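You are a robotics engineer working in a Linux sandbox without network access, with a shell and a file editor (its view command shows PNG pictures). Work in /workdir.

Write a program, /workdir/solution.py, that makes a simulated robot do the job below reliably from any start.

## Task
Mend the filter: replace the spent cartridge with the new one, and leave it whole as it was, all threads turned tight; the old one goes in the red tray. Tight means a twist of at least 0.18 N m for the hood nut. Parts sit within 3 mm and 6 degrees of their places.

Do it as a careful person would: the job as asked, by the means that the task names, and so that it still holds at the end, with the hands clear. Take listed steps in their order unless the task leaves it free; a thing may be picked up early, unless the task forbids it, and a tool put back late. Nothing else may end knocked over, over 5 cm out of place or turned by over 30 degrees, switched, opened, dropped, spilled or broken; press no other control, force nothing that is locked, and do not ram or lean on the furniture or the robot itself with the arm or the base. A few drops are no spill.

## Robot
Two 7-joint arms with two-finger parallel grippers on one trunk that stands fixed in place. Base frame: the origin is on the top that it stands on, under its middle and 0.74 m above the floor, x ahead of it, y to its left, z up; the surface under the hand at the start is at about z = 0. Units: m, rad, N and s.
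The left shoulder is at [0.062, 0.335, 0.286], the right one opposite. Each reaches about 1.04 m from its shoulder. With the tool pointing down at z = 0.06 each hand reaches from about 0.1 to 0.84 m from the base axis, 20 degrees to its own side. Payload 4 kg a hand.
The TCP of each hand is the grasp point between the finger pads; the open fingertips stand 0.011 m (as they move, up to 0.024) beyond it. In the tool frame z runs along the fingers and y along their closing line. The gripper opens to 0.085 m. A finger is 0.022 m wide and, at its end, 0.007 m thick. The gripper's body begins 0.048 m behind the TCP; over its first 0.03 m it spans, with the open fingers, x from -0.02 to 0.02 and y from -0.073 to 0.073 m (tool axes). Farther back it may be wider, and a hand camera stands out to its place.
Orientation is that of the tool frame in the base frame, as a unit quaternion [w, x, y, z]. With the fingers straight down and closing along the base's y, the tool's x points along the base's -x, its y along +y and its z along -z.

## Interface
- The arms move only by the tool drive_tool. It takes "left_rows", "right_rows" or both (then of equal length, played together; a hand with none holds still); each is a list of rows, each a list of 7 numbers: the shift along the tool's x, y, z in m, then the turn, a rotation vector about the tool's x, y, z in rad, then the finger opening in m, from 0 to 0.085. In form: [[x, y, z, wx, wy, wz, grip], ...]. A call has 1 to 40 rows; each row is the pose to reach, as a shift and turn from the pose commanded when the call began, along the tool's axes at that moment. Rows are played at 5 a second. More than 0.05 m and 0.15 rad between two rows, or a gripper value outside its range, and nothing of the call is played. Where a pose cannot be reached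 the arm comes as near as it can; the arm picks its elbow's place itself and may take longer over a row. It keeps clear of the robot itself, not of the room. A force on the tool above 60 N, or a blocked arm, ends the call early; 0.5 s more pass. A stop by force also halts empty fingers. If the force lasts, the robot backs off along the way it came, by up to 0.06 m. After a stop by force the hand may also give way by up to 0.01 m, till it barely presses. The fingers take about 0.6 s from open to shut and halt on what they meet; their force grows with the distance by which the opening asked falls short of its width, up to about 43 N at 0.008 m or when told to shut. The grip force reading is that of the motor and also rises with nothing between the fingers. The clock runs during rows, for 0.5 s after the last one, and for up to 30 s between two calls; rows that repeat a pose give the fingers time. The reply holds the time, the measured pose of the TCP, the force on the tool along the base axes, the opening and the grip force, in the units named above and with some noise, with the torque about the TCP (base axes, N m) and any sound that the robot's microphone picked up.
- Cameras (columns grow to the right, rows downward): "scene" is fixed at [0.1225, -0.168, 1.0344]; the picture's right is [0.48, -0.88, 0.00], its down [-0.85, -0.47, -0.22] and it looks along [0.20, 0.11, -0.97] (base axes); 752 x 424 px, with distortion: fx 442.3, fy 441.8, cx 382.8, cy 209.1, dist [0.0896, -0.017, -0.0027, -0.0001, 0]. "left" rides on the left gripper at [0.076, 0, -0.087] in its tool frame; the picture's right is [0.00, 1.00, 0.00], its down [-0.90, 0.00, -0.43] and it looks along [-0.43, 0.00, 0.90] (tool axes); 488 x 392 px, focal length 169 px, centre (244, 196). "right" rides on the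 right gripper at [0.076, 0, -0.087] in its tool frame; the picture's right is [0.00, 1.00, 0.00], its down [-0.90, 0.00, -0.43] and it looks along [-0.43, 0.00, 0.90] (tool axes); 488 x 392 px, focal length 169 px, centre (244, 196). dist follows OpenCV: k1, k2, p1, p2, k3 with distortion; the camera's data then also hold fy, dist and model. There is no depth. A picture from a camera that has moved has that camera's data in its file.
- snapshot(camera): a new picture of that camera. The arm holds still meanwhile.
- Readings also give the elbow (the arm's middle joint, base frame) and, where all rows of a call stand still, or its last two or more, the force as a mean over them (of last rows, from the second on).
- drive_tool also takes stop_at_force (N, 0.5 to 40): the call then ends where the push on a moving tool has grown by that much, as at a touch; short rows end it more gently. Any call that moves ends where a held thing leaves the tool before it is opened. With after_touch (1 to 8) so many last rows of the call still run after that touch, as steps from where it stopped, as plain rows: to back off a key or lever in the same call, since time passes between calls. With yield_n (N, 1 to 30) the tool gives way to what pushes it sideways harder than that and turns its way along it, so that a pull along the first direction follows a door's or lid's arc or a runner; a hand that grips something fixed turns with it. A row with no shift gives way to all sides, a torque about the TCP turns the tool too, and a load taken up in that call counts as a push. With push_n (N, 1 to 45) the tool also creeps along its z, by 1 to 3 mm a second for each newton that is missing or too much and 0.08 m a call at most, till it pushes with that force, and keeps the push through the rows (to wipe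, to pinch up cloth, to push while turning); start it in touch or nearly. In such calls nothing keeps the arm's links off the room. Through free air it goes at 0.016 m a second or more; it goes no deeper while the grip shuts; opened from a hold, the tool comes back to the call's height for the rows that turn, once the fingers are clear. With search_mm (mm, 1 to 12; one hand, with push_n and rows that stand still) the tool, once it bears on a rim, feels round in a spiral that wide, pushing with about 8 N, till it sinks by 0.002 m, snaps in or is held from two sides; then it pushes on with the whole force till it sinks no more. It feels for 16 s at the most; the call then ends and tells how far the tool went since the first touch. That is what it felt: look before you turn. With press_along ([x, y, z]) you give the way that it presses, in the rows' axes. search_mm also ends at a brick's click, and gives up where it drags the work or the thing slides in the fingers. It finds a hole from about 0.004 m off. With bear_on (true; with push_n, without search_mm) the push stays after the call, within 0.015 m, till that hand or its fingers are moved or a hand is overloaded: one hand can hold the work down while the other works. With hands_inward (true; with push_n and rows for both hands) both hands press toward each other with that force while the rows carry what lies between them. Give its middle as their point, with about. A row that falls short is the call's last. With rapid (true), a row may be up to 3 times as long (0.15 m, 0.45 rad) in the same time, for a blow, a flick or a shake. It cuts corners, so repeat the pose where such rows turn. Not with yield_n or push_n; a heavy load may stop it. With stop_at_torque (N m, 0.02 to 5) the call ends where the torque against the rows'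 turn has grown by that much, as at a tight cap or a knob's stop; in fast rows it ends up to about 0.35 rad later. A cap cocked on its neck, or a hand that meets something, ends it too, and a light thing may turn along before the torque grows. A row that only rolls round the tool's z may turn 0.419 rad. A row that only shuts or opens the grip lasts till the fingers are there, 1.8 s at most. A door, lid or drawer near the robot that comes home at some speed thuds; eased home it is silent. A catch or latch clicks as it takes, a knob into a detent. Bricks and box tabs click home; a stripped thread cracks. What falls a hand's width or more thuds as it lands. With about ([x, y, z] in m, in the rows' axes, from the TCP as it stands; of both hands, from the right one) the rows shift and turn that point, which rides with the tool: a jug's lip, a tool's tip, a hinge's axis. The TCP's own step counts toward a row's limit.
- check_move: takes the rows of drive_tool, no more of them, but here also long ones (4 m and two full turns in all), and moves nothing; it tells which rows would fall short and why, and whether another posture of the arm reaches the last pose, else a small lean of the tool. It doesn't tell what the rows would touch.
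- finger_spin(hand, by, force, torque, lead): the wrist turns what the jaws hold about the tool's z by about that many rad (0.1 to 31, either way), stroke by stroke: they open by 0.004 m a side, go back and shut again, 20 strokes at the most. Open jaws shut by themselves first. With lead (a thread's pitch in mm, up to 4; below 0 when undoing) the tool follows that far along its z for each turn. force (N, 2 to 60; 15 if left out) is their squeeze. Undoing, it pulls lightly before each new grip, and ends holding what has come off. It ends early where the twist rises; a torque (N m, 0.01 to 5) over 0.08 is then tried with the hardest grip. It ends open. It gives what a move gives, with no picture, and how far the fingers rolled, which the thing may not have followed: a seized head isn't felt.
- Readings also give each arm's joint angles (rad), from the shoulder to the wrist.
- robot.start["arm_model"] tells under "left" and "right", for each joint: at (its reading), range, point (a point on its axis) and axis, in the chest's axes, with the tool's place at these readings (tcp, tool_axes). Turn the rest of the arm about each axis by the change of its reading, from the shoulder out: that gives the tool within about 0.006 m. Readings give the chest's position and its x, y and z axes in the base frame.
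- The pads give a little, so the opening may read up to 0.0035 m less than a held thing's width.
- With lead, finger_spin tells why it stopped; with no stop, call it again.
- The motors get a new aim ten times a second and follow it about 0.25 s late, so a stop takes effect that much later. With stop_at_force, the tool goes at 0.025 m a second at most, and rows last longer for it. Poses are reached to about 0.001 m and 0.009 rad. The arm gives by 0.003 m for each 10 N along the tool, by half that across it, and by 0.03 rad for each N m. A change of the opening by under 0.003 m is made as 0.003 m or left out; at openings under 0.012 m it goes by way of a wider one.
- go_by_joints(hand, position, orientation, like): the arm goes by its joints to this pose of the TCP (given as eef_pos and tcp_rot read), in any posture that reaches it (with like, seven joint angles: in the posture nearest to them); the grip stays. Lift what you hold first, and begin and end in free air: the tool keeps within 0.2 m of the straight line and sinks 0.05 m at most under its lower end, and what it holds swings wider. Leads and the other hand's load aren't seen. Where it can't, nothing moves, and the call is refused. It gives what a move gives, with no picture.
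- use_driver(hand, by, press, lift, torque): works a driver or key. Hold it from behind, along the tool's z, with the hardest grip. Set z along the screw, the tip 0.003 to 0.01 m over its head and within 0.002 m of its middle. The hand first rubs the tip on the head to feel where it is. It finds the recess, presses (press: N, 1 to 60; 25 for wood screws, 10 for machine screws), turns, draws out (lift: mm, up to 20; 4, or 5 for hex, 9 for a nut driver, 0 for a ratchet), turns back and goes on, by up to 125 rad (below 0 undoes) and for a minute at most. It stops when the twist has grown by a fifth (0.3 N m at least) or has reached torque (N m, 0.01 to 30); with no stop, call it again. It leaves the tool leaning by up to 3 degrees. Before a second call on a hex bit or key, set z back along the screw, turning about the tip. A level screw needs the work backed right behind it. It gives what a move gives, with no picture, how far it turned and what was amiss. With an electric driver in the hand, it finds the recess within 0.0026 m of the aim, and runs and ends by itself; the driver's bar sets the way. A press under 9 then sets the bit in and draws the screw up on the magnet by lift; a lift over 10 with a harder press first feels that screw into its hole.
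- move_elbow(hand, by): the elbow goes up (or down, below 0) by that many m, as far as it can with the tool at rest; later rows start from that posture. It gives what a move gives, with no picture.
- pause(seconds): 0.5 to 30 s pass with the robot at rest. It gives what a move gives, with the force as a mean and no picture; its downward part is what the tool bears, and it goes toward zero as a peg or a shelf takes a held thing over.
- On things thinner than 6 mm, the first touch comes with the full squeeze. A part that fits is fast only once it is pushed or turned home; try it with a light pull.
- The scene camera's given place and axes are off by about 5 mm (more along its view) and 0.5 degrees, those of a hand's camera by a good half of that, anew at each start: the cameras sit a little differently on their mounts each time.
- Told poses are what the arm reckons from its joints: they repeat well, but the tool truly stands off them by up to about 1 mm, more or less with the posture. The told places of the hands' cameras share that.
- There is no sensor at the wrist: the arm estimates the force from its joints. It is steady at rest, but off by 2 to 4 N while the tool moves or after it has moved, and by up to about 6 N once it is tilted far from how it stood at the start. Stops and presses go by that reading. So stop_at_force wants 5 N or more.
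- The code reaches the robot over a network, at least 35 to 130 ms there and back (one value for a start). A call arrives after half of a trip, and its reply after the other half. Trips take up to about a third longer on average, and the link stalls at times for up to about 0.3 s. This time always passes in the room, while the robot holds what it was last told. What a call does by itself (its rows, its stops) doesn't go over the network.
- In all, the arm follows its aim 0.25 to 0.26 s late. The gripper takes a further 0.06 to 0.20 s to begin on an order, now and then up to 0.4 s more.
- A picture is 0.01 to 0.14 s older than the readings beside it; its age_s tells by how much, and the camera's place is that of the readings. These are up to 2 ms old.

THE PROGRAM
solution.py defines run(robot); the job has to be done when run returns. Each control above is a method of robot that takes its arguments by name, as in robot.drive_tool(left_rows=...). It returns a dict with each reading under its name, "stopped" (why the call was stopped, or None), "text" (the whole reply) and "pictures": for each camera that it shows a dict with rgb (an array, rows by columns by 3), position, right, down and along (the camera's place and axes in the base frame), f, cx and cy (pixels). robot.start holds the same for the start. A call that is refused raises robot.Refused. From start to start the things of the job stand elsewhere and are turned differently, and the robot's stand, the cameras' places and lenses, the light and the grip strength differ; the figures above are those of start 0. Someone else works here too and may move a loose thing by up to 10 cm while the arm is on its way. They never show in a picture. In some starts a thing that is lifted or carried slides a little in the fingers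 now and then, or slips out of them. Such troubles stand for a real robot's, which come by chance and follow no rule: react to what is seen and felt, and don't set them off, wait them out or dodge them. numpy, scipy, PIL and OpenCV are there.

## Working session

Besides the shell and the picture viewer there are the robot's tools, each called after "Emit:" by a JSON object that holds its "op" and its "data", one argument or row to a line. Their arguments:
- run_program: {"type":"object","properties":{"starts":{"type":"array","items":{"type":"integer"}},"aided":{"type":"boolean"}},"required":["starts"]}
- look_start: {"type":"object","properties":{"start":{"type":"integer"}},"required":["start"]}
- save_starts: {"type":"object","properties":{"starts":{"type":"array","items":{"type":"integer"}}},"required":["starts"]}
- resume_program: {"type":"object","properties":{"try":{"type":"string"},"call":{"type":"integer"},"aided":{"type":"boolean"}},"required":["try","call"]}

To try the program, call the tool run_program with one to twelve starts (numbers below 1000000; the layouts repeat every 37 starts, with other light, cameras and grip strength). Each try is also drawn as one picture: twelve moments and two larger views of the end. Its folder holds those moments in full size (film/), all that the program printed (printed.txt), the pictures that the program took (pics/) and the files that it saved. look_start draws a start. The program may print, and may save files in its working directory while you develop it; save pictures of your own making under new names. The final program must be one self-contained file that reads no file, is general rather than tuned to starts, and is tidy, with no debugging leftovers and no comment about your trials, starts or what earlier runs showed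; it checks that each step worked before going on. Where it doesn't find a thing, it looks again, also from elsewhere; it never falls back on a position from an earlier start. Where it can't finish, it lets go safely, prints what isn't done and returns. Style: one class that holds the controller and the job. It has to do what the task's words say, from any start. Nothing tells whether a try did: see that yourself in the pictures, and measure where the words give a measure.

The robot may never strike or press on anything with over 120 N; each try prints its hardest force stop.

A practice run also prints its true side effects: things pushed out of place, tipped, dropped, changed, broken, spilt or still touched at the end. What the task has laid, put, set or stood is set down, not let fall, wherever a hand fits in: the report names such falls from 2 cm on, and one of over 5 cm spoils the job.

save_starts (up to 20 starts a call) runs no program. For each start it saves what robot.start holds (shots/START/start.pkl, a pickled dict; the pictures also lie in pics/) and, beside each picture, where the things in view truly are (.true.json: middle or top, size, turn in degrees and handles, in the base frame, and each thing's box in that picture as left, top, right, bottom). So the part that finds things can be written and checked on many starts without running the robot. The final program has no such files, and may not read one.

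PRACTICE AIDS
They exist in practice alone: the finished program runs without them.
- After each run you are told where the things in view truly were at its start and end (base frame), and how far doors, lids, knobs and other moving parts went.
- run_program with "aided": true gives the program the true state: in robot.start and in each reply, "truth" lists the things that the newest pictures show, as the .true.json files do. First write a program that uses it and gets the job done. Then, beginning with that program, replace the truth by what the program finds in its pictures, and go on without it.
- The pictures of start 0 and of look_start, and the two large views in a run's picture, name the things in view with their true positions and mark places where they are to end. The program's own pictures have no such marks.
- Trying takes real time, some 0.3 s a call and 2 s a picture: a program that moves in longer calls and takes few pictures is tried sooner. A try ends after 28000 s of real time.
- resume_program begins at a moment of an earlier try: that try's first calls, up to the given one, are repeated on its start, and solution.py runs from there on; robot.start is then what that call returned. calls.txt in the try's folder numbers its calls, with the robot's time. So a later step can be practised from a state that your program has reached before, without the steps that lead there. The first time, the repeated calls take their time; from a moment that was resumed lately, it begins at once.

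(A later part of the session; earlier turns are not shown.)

```bash
cd /workdir; for s in 0 4 6 10 14; do echo "=== $s"; grep -E "STEP|TROUBLE|LOCATE|GRIP|RESULT|TOSSED" runs/021_start$s/log.txt | cut -c1-220 | head -70; done
```

```text
=== 0
0 0.0 STEP survey @0/0
9 32.2 STEP toss nut @81/20
69 160.2 TOSSED nut @285/24
69 160.2 STEP stand nut @285/24
74 167.7   LOCATE False 2 [0.7 0.7 0.7] nut [137.7, -48.4, 20.5] -97.2 tilt0.0 f0.13 ERR [-64.3, 11.6, -51.5] yaw -54.0 tilt 0 @302/29
82 186.3   LOCATE True 4 [0.81 0.81 0.8 ] nut [341.9, -42.2, 11.5] -143.0 tilt81.2 f0.93 ERR [0.9, -0.2, 0.5] yaw 33.0 tilt 81 @341/38
90 206.2   LOCATE True 4 [0.77 0.76 0.76] nut [342.1, -41.9, 11.5] -143.9 tilt81.2 f0.92 ERR [1.1, 0.1, 0.5] yaw 33.0 tilt 81 @373/46
97 228.7   GRIP nut 45 slant 35 swing 0.00 cost 2.8 @391/47
111 253.2 TROUBLE the arm doesn't get to where it should ['stand_up', 'park', 'set_down', 'release', 'move'] @427/47
115 256.2 TROUBLE the arm doesn't get to where it should ['draw_back', 'release', 'move'] @430/47
119 259.4 TROUBLE the arm doesn't get to where it should ['draw_back', 'release', 'move'] @433/47
119 259.4 RESULT False nut [106.8, -146.4, 21.3] -150.1 tilt0.1 f0.69 ERR [-0.2, -1.4, -111.7] yaw 9.0 tilt 2 @433/47
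120 260.5 STEP aside @434/47
124 263.9 TROUBLE the arm doesn't get to where it should ['put_aside', 'pick', 'unscrew', 'hover', 'travel', 'move'] @442/47
129 267.9 TROUBLE the arm doesn't get to where it should ['put_aside', 'pick', 'unscrew', 'hover', 'travel', 'move'] @452/47
134 271.9 TROUBLE the arm doesn't get to where it should ['put_aside', 'pick', 'unscrew', 'hover', 'travel', 'move'] @464/47
134 271.9 STEP toss hood @464/47
146 288.5 TOSSED hood @492/48
146 288.5 STEP toss hood @492/48
152 297.4   LOCATE True 2 [0.89 0.89 0.86] hood [205.0, -247.7, 66.8] -88.1 tilt0.4 f0.45 ERR [-0.0, 1.3, 0.8] yaw -88.0 tilt 0 @505/52
159 311.4   GRIP hood 45 slant 45 swing 1.32 cost -0.1 @518/52
164 321.7 TOSSED hood @535/52
164 321.7 STEP stand hood @535/52
173 339.7 TROUBLE the arm doesn't get to where it should ['stand_up', 'locate', 'travel', 'move'] @553/52
179 344.7 TROUBLE the arm doesn't get to where it should ['stand_up', 'locate', 'travel', 'move'] @557/52
185 352.6   LOCATE True 2 [0.88 0.89 0.88] hood [384.1, -245.0, 67.3] -153.1 tilt0.5 f0.71 ERR [0.1, 2.0, 1.3] yaw -153.0 tilt 0 @569/56
193 366.0 TROUBLE the arm doesn't get to where it should ['stand_up', 'locate', 'travel', 'move'] @580/56
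193 366.0 RESULT False hood [384.1, -245.0, 67.3] -153.1 tilt0.5 f0.71 ERR [0.1, 2.0, 1.3] yaw -153.0 tilt 0 @580/56
194 366.9 STEP toss @581/56
210 388.0 TROUBLE the fingers didn't close on the spent cartridge ['toss', 'pick', 'grasp', 'squeeze', 'squeeze'] @606/59
220 399.5 TROUBLE the fingers didn't close on the spent cartridge ['toss', 'pick', 'grasp', 'squeeze', 'squeeze'] @618/59
230 410.8 TROUBLE the fingers didn't close on the spent cartridge ['toss', 'pick', 'grasp', 'squeeze', 'squeeze'] @631/60
230 410.8 STEP discard @631/60
240 422.2 TROUBLE the fingers didn't close on the spent cartridge ['discard', 'pick', 'grasp', 'squeeze', 'squeeze'] @644/61
250 433.7 TROUBLE the fingers didn't close on the spent cartridge ['discard', 'pick', 'grasp', 'squeeze', 'squeeze'] @657/62
262 452.0 TROUBLE the spent cartridge doesn't stay where it is ['discard', 'pick', 'grasp', 'hover'] @678/64
262 452.0 STEP toss hood @678/64
271 459.8 TROUBLE the arm doesn't get to where it should ['toss', 'locate', 'travel', 'move'] @685/64
277 467.6   LOCATE True 2 [0.91 0.92 0.91] hood [383.1, -243.4, 66.6] -152.8 tilt0.2 f0.63 ERR [0.1, 0.6, 0.6] yaw -153.0 tilt 0 @696/67
284 483.5   GRIP hood 45 slant 45 swing -0.03 cost 1.2 @709/68
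289 494.1 TOSSED hood @731/68
289 494.1 STEP stand hood @731/68
294 501.7   LOCATE True 2 [0.95 0.95 0.95] hood [292.8, -195.9, 62.8] -57.9 tilt0.7 f0.68 ERR [-2.2, 0.1, -3.2] yaw -58.0 tilt 0 @743/72
302 517.4 TROUBLE the arm doesn't get to where it should ['stand_up', 'locate', 'travel', 'move'] @754/72
308 522.4 TROUBLE the arm doesn't get to where it should ['stand_up', 'locate', 'travel', 'move'] @761/72
314 530.3   LOCATE True 2 [0.92 0.9  0.88] hood [295.0, -195.2, 66.5] -58.1 tilt0.7 f0.46 ERR [0.0, 0.8, 0.5] yaw -58.0 tilt 0 @777/76
320 544.0   GRIP hood 0 slant 0 swing 0.14 cost 0.1 @789/76
327 555.2 TROUBLE the hood didn't come to rest where it should ['stand_up', 'park', 'set_down'] @807/77
327 555.2 RESULT False hood [236.6, -313.8, 66.9] -60.0 tilt0.2 f0.82 ERR [-0.4, 0.2, -66.1] yaw -59.0 tilt 0 @807/77
332 564.3 STEP toss new cartridge @823/77
338 574.3 TROUBLE the arm doesn't get to where it should ['toss', 'pick', 'grasp', 'reach_for', 'move'] @833/77
344 579.8 TROUBLE the arm doesn't get to where it should ['toss', 'locate', 'travel', 'move'] @838/77
350 585.5 TROUBLE the arm doesn't get to where it should ['toss', 'locate', 'travel', 'move'] @843/77
350 585.5 STEP stand new cartridge @843/77
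352 587.9 TROUBLE the hood isn't seen in the fingers ['stand_up', 'park', 'set_down', 'gauge', 'gauge'] @847/78
355 591.8 TROUBLE the hood isn't seen in the fingers ['stand_up', 'park', 'set_down', 'gauge', 'gauge'] @851/78
358 596.2 TROUBLE the hood isn't seen in the fingers ['stand_up', 'park', 'set_down', 'gauge', 'gauge'] @856/79
358 596.2 RESULT False new c [376.0, -124.1, 28.0] -25.4 tilt0.0 f0.76 ERR [-3.0, -0.1, 0.0] yaw 65.0 tilt 0 @856/79
=== 4
0 0.0 STEP survey @0/0
11 35.9 STEP toss new cartridge @86/21
19 53.7   GRIP new cartridge 45 slant 42 swing -0.61 cost -0.8 @102/21
24 64.6 TOSSED new cartridge @116/21
24 64.6 STEP stand new cartridge @116/21
33 80.1   LOCATE True 4 [0.85 0.84 0.85] new c [467.1, 29.7, 26.2] -70.6 tilt88.8 f0.71 ERR [1.1, 1.7, -0.8] yaw -163.0 tilt 90 @144/33
41 102.5   LOCATE True 4 [0.9  0.9  0.87] new c [467.0, 29.9, 25.8] -68.9 tilt88.4 f0.65 ERR [1.0, 1.9, -1.2] yaw -163.0 tilt 90 @174/39
49 124.8   GRIP new cartridge 45 slant 44 swing -0.66 cost 3.4 @195/39
62 146.8 TROUBLE the arm doesn't get to where it should ['stand_up', 'park', 'set_down', 'release', 'move'] @223/40
66 150.0 TROUBLE the arm doesn't get to where it should ['draw_back', 'release', 'move'] @226/40
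77 167.2   LOCATE True 4 [0.95 0.95 0.95] new c [279.6, -173.2, 28.5] -148.2 tilt0.1 f0.87 ERR [-0.4, 0.8, 0.5] yaw -148.0 tilt 0 @254/49
77 167.2 RESULT True new c [279.5, -173.2, 28.0] -148.2 tilt0.0 f0.87 ERR [-0.5, 0.8, 0.0] yaw -148.0 tilt 0 @254/49
77 167.2 STEP toss new cartridge @254/49
85 191.4   GRIP new cartridge 45 slant 44 swing 0.15 cost -1.2 @274/50
90 201.7 TOSSED new cartridge @288/50
90 201.7 STEP toss new cartridge @288/50
98 214.9   LOCATE True 3 [0.48 0.46 0.46] new c [440.1, -3.4, 47.2] -45.6 tilt141.4 f0.45 ERR [-9.9, -7.4, 14.2] yaw 137.0 tilt 171 @310/57
106 233.4   LOCATE True 4 [0.68 0.69 0.67] new c [448.8, 4.6, 32.4] 137.4 tilt170.2 f0.94 ERR [-1.2, 0.6, -0.6] yaw 137.0 tilt 171 @335/65
113 254.7 TROUBLE the fingers met something on their way to the new cartridge ['toss', 'pick', 'grasp', 'reach_for'] @356/65
127 274.9 TROUBLE the arm doesn't get to where it should ['toss', 'locate', 'travel', 'move'] @377/65
135 284.1   LOCATE True 3 [0.63 0.63 0.6 ] new c [451.1, 2.8, 31.6] 138.2 tilt172.2 f0.97 ERR [0.1, -1.2, -0.4] yaw 138.0 tilt 172 @401/73
139 300.7 TROUBLE the arm doesn't get to where it should ['toss', 'pick', 'grasp', 'hover', 'travel', 'move'] @414/73
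139 300.7 STEP stand new cartridge @414/73
147 311.5   LOCATE True 3 [0.64 0.64 0.64] new c [451.2, 2.8, 31.8] 138.3 tilt172.2 f0.96 ERR [0.2, -1.2, -0.2] yaw 138.0 tilt 172 @433/80
154 328.0   GRIP new cartridge 180 slant 8 swing 1.55 cost 12.5 @449/80
173 361.5 TROUBLE the arm doesn't get to where it should ['stand_up', 'locate', 'travel', 'move'] @502/81
179 366.4 TROUBLE the arm doesn't get to where it should ['stand_up', 'locate', 'travel', 'move'] @507/81
185 374.2   LOCATE True 2 [0.83 0.82 0.83] new c [306.3, -224.8, 28.0] 30.1 tilt178.7 f0.94 ERR [0.3, 0.2, -0.0] yaw 30.0 tilt 180 @521/87
192 392.3   GRIP new cartridge 135 slant 45 swing 0.11 cost 8.4 @537/87
201 408.7 TROUBLE the arm doesn't get to where it should ['stand_up', 'park', 'set_down', 'feel', 'move'] @557/88
201 408.7 RESULT False new c [213.6, -146.9, 39.4] 0.3 tilt96.6 f0.96 ERR [-6.4, 9.1, -113.6] yaw 1.0 tilt 105 @557/88
209 416.3 STEP toss nut @567/88
213 419.5 TROUBLE the arm doesn't get to where it should ['toss', 'pick', 'unscrew', 'hover', 'travel', 'move'] @570/88
218 423.5 TROUBLE the arm doesn't get to where it should ['toss', 'pick', 'unscrew', 'hover', 'travel', 'move'] @576/88
223 428.7 TROUBLE the arm doesn't get to where it should ['toss', 'pick', 'unscrew', 'hover', 'travel', 'move'] @582/88
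223 428.7 STEP stand nut @582/88
224 428.7 TROUBLE row 28 steps farther than a row can; nothing moved ['stand_up', 'park', 'set_down', 'travel', 'move', 'drive', 'call', 'call', '_answer'] @582/89
226 429.9 TROUBLE row 28 steps farther than a row can; nothing moved ['stand_up', 'park', 'set_down', 'travel', 'move', 'drive', 'call', 'call', '_answer'] @584/89
228 431.2 TROUBLE row 28 steps farther than a row can; nothing moved ['stand_up', 'park', 'set_down', 'travel', 'move', 'drive', 'call', 'call', '_answer'] @586/89
228 431.2 RESULT False nut [424.4, -117.3, 72.5] -69.7 tilt0.0 f0.89 ERR [-0.6, 2.7, 0.5] yaw -68.0 tilt 0 @586/89
230 437.5 STEP toss nut @594/89
236 450.4 TROUBLE the arm doesn't get to where it should ['toss', 'pick', 'unscrew', 'reach_for', 'move'] @612/90
244 465.9 TROUBLE the arm doesn't get to where it should ['toss', 'pick', 'unscrew', 'reach_for', 'move'] @631/91
252 481.0 TROUBLE the arm doesn't get to where it should ['toss', 'pick', 'unscrew', 'reach_for', 'move'] @650/92
252 481.0 STEP toss nut @650/92
259 495.4 TROUBLE the arm doesn't get to where it should ['toss', 'pick', 'unscrew', 'reach_for', 'move'] @667/92
267 510.7 TROUBLE the arm doesn't get to where it should ['toss', 'pick', 'unscrew', 'reach_for', 'move'] @686/93
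275 525.9 TROUBLE the arm doesn't get to where it should ['toss', 'pick', 'unscrew', 'reach_for', 'move'] @706/94
275 525.9 STEP stand nut @706/94
279 533.2 TROUBLE stopped in row 17 (left hand): the arm was blocked (upper arm on something outside); the commanded pose is now the measured one ['stand_up', 'park', 'set_down', 'travel', 'move'] @717/94
284 538.7 TROUBLE the arm doesn't get to where it should ['stand_up', 'park', 'set_down', 'travel', 'move'] @725/94
289 542.9 TROUBLE the arm doesn't get to where it should ['stand_up', 'park', 'set_down', 'travel', 'move'] @731/95
289 542.9 RESULT False nut [425.4, -121.0, 72.5] -68.2 tilt0.0 f0.98 ERR [0.4, -1.0, 0.5] yaw -68.0 tilt 0 @731/95
294 547.1 STEP toss new cartridge @737/95
303 561.6   LOCATE True 4 [0.97 0.98 0.98] new c [366.3, -218.9, 25.7] 81.3 tilt88.9 f0.72 ERR [-0.7, 1.1, 0.7] yaw -128.0 tilt 90 @766/106
313 587.0   LOCATE True 4 [0.97 0.97 0.97] new c [366.9, -218.9, 25.6] 56.1 tilt88.9 f0.79 ERR [-0.1, 1.1, 0.6] yaw -128.0 tilt 90 @802/114
317 601.8 TROUBLE the new cartridge isn't seen in the fingers ['toss', 'pick', 'grasp', 'reach_for', 'gauge', 'gauge'] @812/114
328 617.9   LOCATE True 4 [0.97 0.97 0.97] new c [365.5, -219.9, 26.7] -143.4 tilt91.4 f0.66 ERR [-1.5, 0.1, 1.7] yaw -128.0 tilt 90 @841/124
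338 642.5   LOCATE True 4 [0.97 0.97 0.97] new c [366.7, -218.9, 25.6] 57.3 tilt88.6 f0.78 ERR [-0.3, 1.1, 0.6] yaw -128.0 tilt 90 @876/132
342 657.3 TROUBLE the new cartridge isn't seen in the fingers ['toss', 'pick', 'grasp', 'reach_for', 'gauge', 'gauge'] @887/132
353 673.4   LOCATE True 4 [0.97 0.97 0.97] new c [365.7, -219.9, 26.7] -157.2 tilt90.6 f0.67 ERR [-1.3, 0.1, 1.7] yaw -128.0 tilt 90 @915/142
363 697.8   LOCATE True 4 [0.97 0.97 0.96] new c [366.8, -219.0, 25.3] 57.3 tilt88.5 f0.76 ERR [-0.2, 1.0, 0.3] yaw -128.0 tilt 90 @952/150
367 713.4 TROUBLE the new cartridge isn't seen in the fingers ['toss', 'pick', 'grasp', 'reach_for', 'gauge', 'gauge'] @963/151
367 713.4 STEP stand new cartridge @963/151
372 730.6 TROUBLE the new cartridge didn't come to rest where it should ['stand_up', 'park', 'set_down'] @980/152
377 746.4 TROUBLE the new cartridge didn't come to rest where it should ['stand_up', 'park', 'set_down'] @995/153
382 755.0 TROUBLE the arm doesn't get to where it should ['stand_up', 'park', 'set_down', 'travel', 'move'] @1004/153
382 755.0 RESULT False new c [165.6, -89.4, 157.0] 35.2 tilt91.5 f0.51 ERR [-201.4, 130.6, 132.0] yaw -128.0 tilt 90 @1004/153
=== 6
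0 0.0 STEP survey @0/0
11 35.3 STEP toss nut @89/20
71 163.4 TOSSED nut @293/24
71 163.4 STEP stand nut @293/24
78 174.2   LOCATE True 3 [0.76 0.75 0.75] nut [92.4, -100.3, 11.0] 176.5 tilt81.1 f0.94 ERR [-0.6, 0.7, 0.0] yaw -25.0 tilt 81 @312/31
82 185.1   LOCATE True 2 [0.68 0.68 0.68] nut [92.5, -100.8, 11.3] 176.9 tilt84.2 f0.89 ERR [-0.5, 0.2, 0.3] yaw -25.0 tilt 81 @336/36
89 200.7   GRIP nut 90 slant 6 swing -0.14 cost 5.6 @350/36
108 234.8   LOCATE True 4 [0.82 0.81 0.81] nut [289.2, -200.9, 11.0] -149.6 tilt80.9 f0.97 ERR [-0.8, 0.1, -0.0] yaw 9.0 tilt 81 @397/45
115 257.6 TROUBLE the fingers met something on their way to the nut ['stand_up', 'pick', 'grasp', 'reach_for'] @417/45
127 279.2   LOCATE True 4 [0.82 0.82 0.82] nut [289.3, -201.0, 10.8] -149.5 tilt80.7 f0.95 ERR [-0.7, 0.0, -0.2] yaw 9.0 tilt 81 @451/53
134 300.0   GRIP nut 90 slant 9 swing 0.13 cost 5.6 @476/53
153 333.9   LOCATE True 4 [0.77 0.78 0.78] nut [334.7, -155.8, 10.6] -150.0 tilt81.0 f0.95 ERR [-0.3, 0.2, -0.4] yaw 8.0 tilt 81 @530/63
159 356.3 TROUBLE the fingers met something on their way to the nut ['stand_up', 'pick', 'grasp', 'reach_for'] @547/63
173 376.4 TROUBLE the arm doesn't get to where it should ['stand_up', 'locate', 'travel', 'move'] @566/63
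173 376.4 RESULT False nut [335.2, -156.4, 10.7] -150.1 tilt80.4 f0.89 ERR [0.2, -0.4, -0.3] yaw 8.0 tilt 81 @566/63
174 377.4 STEP aside @567/63
178 380.9 TROUBLE the arm doesn't get to where it should ['put_aside', 'pick', 'unscrew', 'hover', 'travel', 'move'] @570/63
183 384.8 TROUBLE the arm doesn't get to where it should ['put_aside', 'pick', 'unscrew', 'hover', 'travel', 'move'] @573/63
188 388.8 TROUBLE the arm doesn't get to where it should ['put_aside', 'pick', 'unscrew', 'hover', 'travel', 'move'] @577/63
188 388.8 STEP toss hood @577/63
200 405.2 TOSSED hood @600/65
200 405.2 STEP toss hood @600/65
212 423.2 TROUBLE the arm doesn't get to where it should ['toss', 'locate', 'travel', 'move'] @617/65
220 433.3   LOCATE True 3 [0.9  0.91 0.82] hood [208.7, 63.0, 66.4] -46.5 tilt0.3 f0.42 ERR [-0.3, 1.0, 0.4] yaw -46.0 tilt 0 @632/70
226 450.0 TROUBLE the arm doesn't get to where it should ['toss', 'pick', 'grasp', 'reach_for', 'move'] @644/70
233 456.2 TROUBLE the arm doesn't get to where it should ['toss', 'locate', 'travel', 'move'] @650/70
233 456.2 STEP stand hood @650/70
240 466.0   LOCATE True 3 [0.91 0.9  0.82] hood [208.5, 63.1, 65.9] 133.4 tilt0.4 f0.36 ERR [-0.5, 1.1, -0.1] yaw -46.0 tilt 0 @665/76
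246 481.2   GRIP hood 0 slant 0 swing 0.26 cost 0.3 @678/76
253 491.5 TROUBLE the hood didn't come to rest where it should ['stand_up', 'park', 'set_down'] @696/76
258 501.5 TROUBLE the hood didn't come to rest where it should ['stand_up', 'park', 'set_down'] @713/77
263 510.5 TROUBLE the hood didn't come to rest where it should ['stand_up', 'park', 'set_down'] @730/77
263 510.5 RESULT False hood [242.4, -213.5, 66.4] 120.0 tilt0.3 f0.66 ERR [-1.6, -0.5, -67.6] yaw -60.0 tilt 1 @730/77
268 519.8 STEP toss @745/78
271 523.3 TROUBLE the hood isn't seen in the fingers ['toss', 'pick', 'grasp', 'hover', 'gauge', 'gauge'] @750/78
274 525.5 TROUBLE the hood isn't seen in the fingers ['toss', 'pick', 'grasp', 'hover', 'gauge', 'gauge'] @752/78
277 527.6 TROUBLE the hood isn't seen in the fingers ['toss', 'pick', 'grasp', 'hover', 'gauge', 'gauge'] @756/79
277 527.6 STEP discard @756/79
279 528.9 TROUBLE the hood isn't seen in the fingers ['discard', 'pick', 'grasp', 'hover', 'gauge', 'gauge'] @758/79
282 531.0 TROUBLE the hood isn't seen in the fingers ['discard', 'pick', 'grasp', 'hover', 'gauge', 'gauge'] @760/79
285 533.2 TROUBLE the hood isn't seen in the fingers ['discard', 'pick', 'grasp', 'hover', 'gauge', 'gauge'] @763/79
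285 533.2 STEP toss hood @763/79
293 545.2   LOCATE True 3 [0.94 0.93 0.94] hood [106.7, -151.9, 65.7] 120.0 tilt0.4 f0.77 ERR [-1.3, 1.1, -0.3] yaw -60.0 tilt 0 @783/85
299 560.0   LOCATE True 2 [0.88 0.88 0.86] hood [107.1, -151.6, 66.5] 120.0 tilt0.6 f0.55 ERR [-0.9, 1.4, 0.5] yaw -60.0 tilt 0 @799/89
304 573.0 TROUBLE the arm doesn't get to where it should ['toss', 'pick', 'grasp', 'hover', 'travel', 'move'] @808/89
313 583.9   LOCATE True 3 [0.91 0.9  0.83] hood [106.8, -151.9, 66.2] -60.0 tilt0.5 f0.37 ERR [-1.2, 1.1, 0.2] yaw -60.0 tilt 0 @825/94
319 596.6   LOCATE True 2 [0.88 0.86 0.86] hood [106.1, -151.8, 63.7] -60.6 tilt3.4 f0.49 ERR [-1.9, 1.2, -2.3] yaw -60.0 tilt 0 @843/98
325 609.8 TROUBLE the arm doesn't get to where it should ['toss', 'pick', 'grasp', 'reach_for', 'move'] @852/98
332 620.9   LOCATE True 2 [0.94 0.94 0.86] hood [106.9, -151.9, 65.9] -60.1 tilt0.6 f0.45 ERR [-1.1, 1.1, -0.1] yaw -60.0 tilt 0 @865/102
338 632.5   LOCATE True 2 [0.88 0.87 0.86] hood [105.9, -152.4, 64.0] -60.4 tilt4.8 f0.50 ERR [-2.1, 0.6, -2.0] yaw -60.0 tilt 0 @882/106
344 646.1 TROUBLE the arm doesn't get to where it should ['toss', 'pick', 'grasp', 'reach_for', 'move'] @891/106
344 646.1 STEP stand hood @891/106
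347 651.7 TROUBLE the hood isn't seen in the fingers ['stand_up', 'park', 'set_down', 'gauge', 'gauge'] @897/106
351 656.7 TROUBLE the hood isn't seen in the fingers ['stand_up', 'park', 'set_down', 'gauge', 'gauge'] @902/107
354 661.4 TROUBLE the hood isn't seen in the fingers ['stand_up', 'park', 'set_down', 'gauge', 'gauge'] @907/107
354 661.4 RESULT False hood [212.4, -257.5, 134.8] 89.9 tilt0.1 f0.03 ERR [104.4, -104.5, 68.8] yaw -60.0 tilt 0 @907/107
357 665.4 STEP toss new cartridge @912/108
362 671.7 TROUBLE the arm doesn't get to where it should ['toss', 'pick', 'grasp', 'reach_for', 'move'] @917/108
366 675.1 TROUBLE the arm doesn't get to where it should ['draw_back', 'move'] @920/108
372 680.1 TROUBLE the arm doesn't get to where it should ['toss', 'locate', 'travel', 'move'] @925/108
372 680.1 STEP stand new cartridge @925/108
374 683.1 TROUBLE the hood isn't seen in the fingers ['stand_up', 'park', 'set_down', 'gauge', 'gauge'] @929/108
377 687.1 TROUBLE the hood isn't seen in the fingers ['stand_up', 'park', 'set_down', 'gauge', 'gauge'] @933/109
380 690.7 TROUBLE the hood isn't seen in the fingers ['stand_up', 'park', 'set_down', 'gauge', 'gauge'] @937/109
380 690.7 RESULT False new c [395.2, -30.4, 28.0] 6.0 tilt0.0 f0.83 ERR [-4.8, 1.6, 0.0] yaw 6.0 tilt 0 @937/109
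=== 10
0 0.0 STEP survey @0/0
13 37.3 STEP toss nut @87/20
72 169.9 TOSSED nut @313/24
72 169.9 STEP stand nut @313/24
81 186.8   LOCATE True 4 [0.61 0.61 0.61] nut [649.4, 460.1, 10.5] 25.7 tilt81.4 f0.85 ERR [0.4, -0.9, -0.5] yaw 4.0 tilt 81 @340/33
89 207.1   LOCATE True 4 [0.6  0.59 0.6 ] nut [649.6, 460.0, 10.6] 26.1 tilt80.0 f0.53 ERR [0.6, -1.0, -0.4] yaw 4.0 tilt 81 @377/42
93 224.6 TROUBLE the fingers met something on their way to the nut ['stand_up', 'pick', 'grasp', 'reach_for'] @391/42
105 242.4   LOCATE True 4 [0.63 0.63 0.63] nut [649.5, 460.1, 10.4] 25.9 tilt81.0 f0.76 ERR [0.5, -0.9, -0.6] yaw 4.0 tilt 81 @421/50
111 262.0 TROUBLE the fingers met something on their way to the nut ['stand_up', 'pick', 'grasp', 'reach_for'] @438/50
122 279.4   LOCATE True 4 [0.62 0.62 0.62] nut [649.3, 460.0, 11.1] 27.3 tilt81.6 f0.76 ERR [0.3, 0.0, 0.1] yaw 5.0 tilt 81 @468/59
128 298.5 TROUBLE the fingers met something on their way to the nut ['stand_up', 'pick', 'grasp', 'reach_for'] @493/59
128 298.5 RESULT False nut [649.4, 459.6, 10.9] 27.0 tilt81.6 f0.71 ERR [0.4, -0.4, -0.1] yaw 5.0 tilt 81 @493/59
130 301.8 STEP aside @497/59
196 446.0 STEP toss hood @696/63
208 463.6 TOSSED hood @718/64
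208 463.6 STEP toss hood @718/64
218 481.5   LOCATE True 4 [0.95 0.94 0.92] hood [415.1, 339.5, 20.0] 20.7 tilt0.1 f0.68 ERR [1.1, -0.5, -0.0] yaw -159.0 tilt 0 @742/72
225 503.1   GRIP hood 45 slant 45 swing -1.29 cost -0.1 @761/73
230 515.8 TOSSED hood @777/73
230 515.8 STEP stand hood @777/73
239 531.3   LOCATE True 3 [0.95 0.94 0.91] hood [717.6, 423.4, 20.7] 55.5 tilt179.6 f0.73 ERR [0.6, -0.6, 0.7] yaw 55.0 tilt 180 @803/80
247 550.1   LOCATE True 4 [0.94 0.94 0.94] hood [717.8, 423.6, 20.3] 55.4 tilt179.8 f0.79 ERR [0.8, -0.4, 0.3] yaw 55.0 tilt 180 @827/87
253 567.2   GRIP hood 180 slant 0 swing 0.83 cost 13.1 @840/87
272 601.5   LOCATE True 4 [0.96 0.96 0.96] hood [561.4, 583.5, 20.6] -60.1 tilt179.6 f0.78 ERR [0.4, -0.5, 0.6] yaw -60.0 tilt 180 @890/95
279 624.2   GRIP hood 135 slant 45 swing 0.07 cost 8.3 @908/96
291 644.9 TROUBLE the arm doesn't get to where it should ['stand_up', 'park', 'set_down', 'release', 'move'] @935/96
295 648.5 TROUBLE the arm doesn't get to where it should ['draw_back', 'release', 'move'] @938/96
299 652.1 TROUBLE the arm doesn't get to where it should ['draw_back', 'release', 'move'] @941/96
299 652.1 RESULT False hood [502.7, 584.0, 31.7] -60.2 tilt92.7 f0.60 ERR [-0.3, -0.0, -82.3] yaw -60.0 tilt 96 @941/96
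303 655.8 STEP toss @944/96
314 671.2 TROUBLE the spent cartridge slipped out of the fingers ['toss', 'pick', 'move', 'drive'] @961/97
325 687.9   LOCATE True 4 [0.84 0.83 0.83] spent [600.3, 367.0, 36.4] 136.0 tilt0.7 f0.48 ERR [-2.7, 0.0, 0.4] yaw -134.0 tilt 0 @990/106
332 709.3   GRIP spent cartridge 0 slant 0 swing 0.75 cost 1.4 @1009/106
337 717.2 TOSSED spent cartridge @1019/106
337 717.2 STEP discard @1019/106
347 734.8   LOCATE True 4 [0.95 0.94 0.93] spent [604.5, 487.0, 23.4] -43.8 tilt90.5 f0.52 ERR [-1.5, 1.0, -1.6] yaw -149.0 tilt 90 @1045/115
355 755.4   LOCATE True 4 [0.95 0.94 0.94] spent [606.1, 485.7, 25.3] -35.4 tilt90.0 f0.46 ERR [0.1, -0.3, 0.3] yaw -149.0 tilt 90 @1069/122
361 773.3   GRIP spent cartridge 90 slant 1 swing 0.54 cost 0.5 @1084/122
384 811.4   LOCATE True 4 [0.92 0.91 0.9 ] spent [737.6, 534.9, 29.5] -80.7 tilt89.8 f0.47 ERR [1.6, 2.9, 0.5] yaw 47.0 tilt 90 @1136/130
384 811.4 STEP toss hood @1136/130
393 832.0   LOCATE True 4 [0.97 0.96 0.97] hood [503.6, 584.5, 31.1] -59.8 tilt90.3 f0.81 ERR [0.6, -0.5, 0.1] yaw -60.0 tilt 90 @1161/138
400 854.4   GRIP hood 45 slant 45 swing 0.02 cost -1.4 @1178/138
405 862.2 TOSSED hood @1191/139
405 862.2 STEP stand hood @1191/139
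415 879.2   LOCATE True 4 [0.95 0.93 0.92] hood [590.2, 376.7, 65.3] -101.4 tilt131.5 f0.82 ERR [0.2, -0.3, 0.3] yaw -101.0 tilt 132 @1223/149
423 901.3   LOCATE True 4 [0.96 0.96 0.9 ] hood [590.0, 376.7, 65.4] 78.7 tilt131.4 f0.72 ERR [0.0, -0.3, 0.4] yaw -101.0 tilt 132 @1251/157
431 923.4   GRIP hood 90 slant 54 swing -0.72 cost 12.7 @1271/158
433 925.2 TROUBLE the hood isn't seen where it should be ['stand_up', 'pick', 'grasp', 'gauge', 'gauge'] @1275/158
447 947.9   LOCATE True 4 [0.94 0.93 0.86] hood [605.5, 381.0, 65.7] 82.8 tilt133.2 f0.48 ERR [0.5, -0.0, -0.3] yaw -97.0 tilt 134 @1305/166
454 969.4   GRIP hood 135 slant 28 swing -0.24 cost 8.8 @1321/166
475 1006.8   LOCATE True 4 [0.95 0.94 0.94] hood [421.1, 541.3, 31.0] -31.0 tilt90.4 f0.72 ERR [0.1, -0.7, 0.0] yaw -31.0 tilt 90 @1373/175
482 1029.0   GRIP hood 45 slant 40 swing 0.48 cost 4.0 @1391/175
494 1050.9 TROUBLE the arm doesn't get to where it should ['stand_up', 'park', 'set_down', 'release', 'move'] @1422/176
498 1054.2 TROUBLE the arm doesn't get to where it should ['draw_back', 'release', 'move'] @1425/176
498 1054.2 RESULT False hood [560.8, 584.0, 24.1] -0.1 tilt2.1 f0.67 ERR [1.8, 1.0, -115.9] yaw -2.0 tilt 3 @1425/176
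=== 14
0 0.0 STEP survey @0/0
9 31.1 STEP toss nut @77/19
68 156.4 TOSSED nut @294/23
68 156.4 STEP stand nut @294/23
77 175.0 TROUBLE the arm doesn't get to where it should ['stand_up', 'locate', 'travel', 'move'] @312/23
83 182.7   LOCATE True 2 [0.54 0.54 0.53] nut [651.7, 286.7, 14.1] -21.5 tilt100.9 f0.60 ERR [0.7, 3.7, 3.1] yaw -2.0 tilt 81 @329/28
91 197.4 TROUBLE the arm doesn't get to where it should ['stand_up', 'locate', 'travel', 'move'] @343/28
97 202.3 TROUBLE the arm doesn't get to where it should ['stand_up', 'locate', 'travel', 'move'] @349/28
97 202.3 RESULT False nut [651.7, 286.7, 14.1] -21.5 tilt100.9 f0.60 ERR [0.7, 3.7, 3.1] yaw -2.0 tilt 81 @349/28
98 203.2 STEP aside @349/28
102 206.7 TROUBLE the arm doesn't get to where it should ['put_aside', 'pick', 'unscrew', 'hover', 'travel', 'move'] @353/28
107 210.6 TROUBLE the arm doesn't get to where it should ['put_aside', 'pick', 'unscrew', 'hover', 'travel', 'move'] @357/28
112 214.5 TROUBLE the arm doesn't get to where it should ['put_aside', 'pick', 'unscrew', 'hover', 'travel', 'move'] @361/28
112 214.5 STEP toss hood @361/28
124 232.3 TOSSED hood @388/30
124 232.3 STEP toss hood @388/30
129 236.5 TROUBLE the arm doesn't get to where it should ['toss', 'locate', 'travel', 'move'] @392/30
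135 241.3 TROUBLE the arm doesn't get to where it should ['toss', 'locate', 'travel', 'move'] @396/30
141 246.2 TROUBLE the arm doesn't get to where it should ['toss', 'locate', 'travel', 'move'] @400/30
141 246.2 STEP stand hood @400/30
153 263.0 TROUBLE the arm doesn't get to where it should ['stand_up', 'locate', 'travel', 'move'] @416/30
161 272.4   LOCATE True 3 [0.94 0.93 0.94] hood [488.3, 367.8, 66.0] -161.0 tilt0.2 f0.69 ERR [0.3, 0.8, -0.0] yaw -161.0 tilt 0 @432/35
167 286.8   GRIP hood 0 slant 1 swing 0.26 cost 0.3 @447/35
174 297.3 TROUBLE the hood didn't come to rest where it should ['stand_up', 'park', 'set_down'] @468/35
179 306.0 TROUBLE the hood didn't come to rest where it should ['stand_up', 'park', 'set_down'] @494/36
179 306.0 RESULT False hood [511.1, 446.5, 66.3] 179.8 tilt0.4 f0.79 ERR [1.1, 0.5, -67.7] yaw 180.0 tilt 1 @494/36
184 315.2 STEP toss @514/36
187 319.1 TROUBLE the hood isn't seen in the fingers ['toss', 'pick', 'grasp', 'hover', 'gauge', 'gauge'] @519/36
190 321.3 TROUBLE the hood isn't seen in the fingers ['toss', 'pick', 'grasp', 'hover', 'gauge', 'gauge'] @522/37
193 323.4 TROUBLE the hood isn't seen in the fingers ['toss', 'pick', 'grasp', 'hover', 'gauge', 'gauge'] @525/37
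193 323.4 STEP discard @525/37
195 324.6 TROUBLE the hood isn't seen in the fingers ['discard', 'pick', 'grasp', 'hover', 'gauge', 'gauge'] @526/37
198 326.8 TROUBLE the hood isn't seen in the fingers ['discard', 'pick', 'grasp', 'hover', 'gauge', 'gauge'] @529/37
201 329.0 TROUBLE the hood isn't seen in the fingers ['discard', 'pick', 'grasp', 'hover', 'gauge', 'gauge'] @532/38
201 329.0 STEP toss hood @532/38
209 339.1   LOCATE True 3 [0.91 0.91 0.9 ] hood [540.7, 489.9, 66.0] 29.5 tilt0.3 f0.73 ERR [0.7, -0.1, -0.0] yaw -150.0 tilt 0 @555/44
221 359.3 TROUBLE the arm doesn't get to where it should ['toss', 'locate', 'travel', 'move'] @572/44
227 364.2 TROUBLE the arm doesn't get to where it should ['toss', 'locate', 'travel', 'move'] @577/44
235 373.9   LOCATE True 3 [0.93 0.93 0.85] hood [540.7, 490.2, 65.9] -150.6 tilt0.2 f0.44 ERR [0.7, 0.2, -0.1] yaw -150.0 tilt 0 @593/50
240 388.7 TROUBLE the arm doesn't get to where it should ['toss', 'pick', 'grasp', 'hover', 'travel', 'move'] @604/50
240 388.7 STEP stand hood @604/50
243 392.6 TROUBLE the hood isn't seen in the fingers ['stand_up', 'park', 'set_down', 'gauge', 'gauge'] @609/50
246 395.2 TROUBLE the hood isn't seen in the fingers ['stand_up', 'park', 'set_down', 'gauge', 'gauge'] @613/51
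249 398.0 TROUBLE the hood isn't seen in the fingers ['stand_up', 'park', 'set_down', 'gauge', 'gauge'] @616/51
249 398.0 RESULT False hood [556.3, 550.1, 130.9] -150.1 tilt0.1 f0.08 ERR [16.3, 60.1, 64.9] yaw -150.0 tilt 0 @616/51
252 401.2 STEP toss new cartridge @620/51
256 409.3 TROUBLE the hood isn't seen in the fingers ['toss', 'pick', 'grasp', 'reach_for', 'gauge', 'gauge'] @628/52
262 417.5 TROUBLE the arm doesn't get to where it should ['toss', 'locate', 'travel', 'move'] @635/52
270 428.6   LOCATE True 3 [0.93 0.93 0.93] new c [377.0, 321.4, 28.1] -110.7 tilt0.1 f0.87 ERR [1.0, 0.4, 0.1] yaw -111.0 tilt 0 @654/59
274 446.3 TROUBLE the hood isn't seen in the fingers ['toss', 'pick', 'grasp', 'reach_for', 'gauge', 'gauge'] @667/59
274 446.3 STEP stand new cartridge @667/59
277 452.1 TROUBLE the hood isn't seen in the fingers ['stand_up', 'park', 'set_down', 'gauge', 'gauge'] @674/60
281 456.2 TROUBLE the hood isn't seen in the fingers ['stand_up', 'park', 'set_down', 'gauge', 'gauge'] @678/60
284 459.0 TROUBLE the hood isn't seen in the fingers ['stand_up', 'park', 'set_down', 'gauge', 'gauge'] @682/61
284 459.0 RESULT False new c [377.0, 321.4, 28.0] -110.7 tilt0.0 f0.87 ERR [1.0, 0.4, 0.0] yaw -111.0 tilt 0 @682/61
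```

```bash
cd /workdir; wc dev/vis.py dev/job.py dev/devtail.py dev/exp_drop.py; cat dev/exp_drop.py
```

```text
  519  3669 27987 dev/vis.py
  875  5233 46440 dev/job.py
   75   613  4909 dev/devtail.py
   36   240  2116 dev/exp_drop.py
 1505  9755 81452 total
class Exp(Dev):
    scramble = False
    def awkwardness(s, thing, pose, grip):
        return super().awkwardness(thing, pose, grip) - (1.5 * grip.detour if s.scramble and grip.lean % 90 else 0)
    def toss(s, thing):
        if thing.fallen: s.locate(thing)
        if not thing.mounted: thing.fallen = True; s.scramble = True
        try: s.pick(thing, thing)
        finally: s.scramble = False
        r = s.rng; spot = s.tub.pose @ upright(*r.uniform(-.11, .11, 2))
        tools = [s.over(spot, swing=w) @ frame(axes=spin((r.normal(0, .15), k * .8, 0))) for k in (-1, 1) for w in (-1.5, 1.5, r.uniform(-1, 1))]
        s.travel(min(tools, key=lambda t: (t @ s.hold)[2, 2] * 3 + s.strain(t)))
        s.held = None; s.roll(0, .085); s.robot.P('TOSSED', thing.kind)
        thing.pose, thing.fallen = levelled(thing.pose), True
    def run(s):
        seed = int(abs(s.robot.start['left_eef_pos'][0]) * 1e4 + s.robot.start['pictures']['scene']['f'] * 10); s.rng = np.random.default_rng(seed)
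        s.insist('survey', s.survey)
        for thing, n in PLAN(s, seed):
            if n == 0: s.insist('aside', s.put_aside, thing); continue
            if n < 0: s.insist('toss', s.toss, thing); s.insist('discard', s.discard); continue
            for _ in range(n): s.insist('toss ' + thing.kind, s.toss, thing)
            ok = s.insist('stand ' + thing.kind, s.stand_up, thing); s.robot.P('RESULT', ok, s.err(thing))
            if not ok: s.give_up()
            if s.robot.t > 1000: break
    def insist(s, name, step, *things):
        s.robot.P('STEP', name)
        for attempt in range(3):
            try:
                if attempt: s.draw_back()
                step(*things); return True
            except (RuntimeError, s.robot.Refused) as e: s.robot.P('TROUBLE', e, [f.name for f in traceback.extract_tb(e.__traceback__)][1:])
        return False
def run(robot): Exp(Tap(robot)).run()
def PLAN(s, seed):
    if seed % 2: return [(s.new, 1), (s.new, 2), (s.nuts[0], 1), (s.nuts[0], 2), (s.new, 1)]
    return [(s.nuts[0], 1), (s.nuts[1], 0), (s.hood, 2), (s.spent, -1), (s.hood, 1), (s.new, 1)]
```

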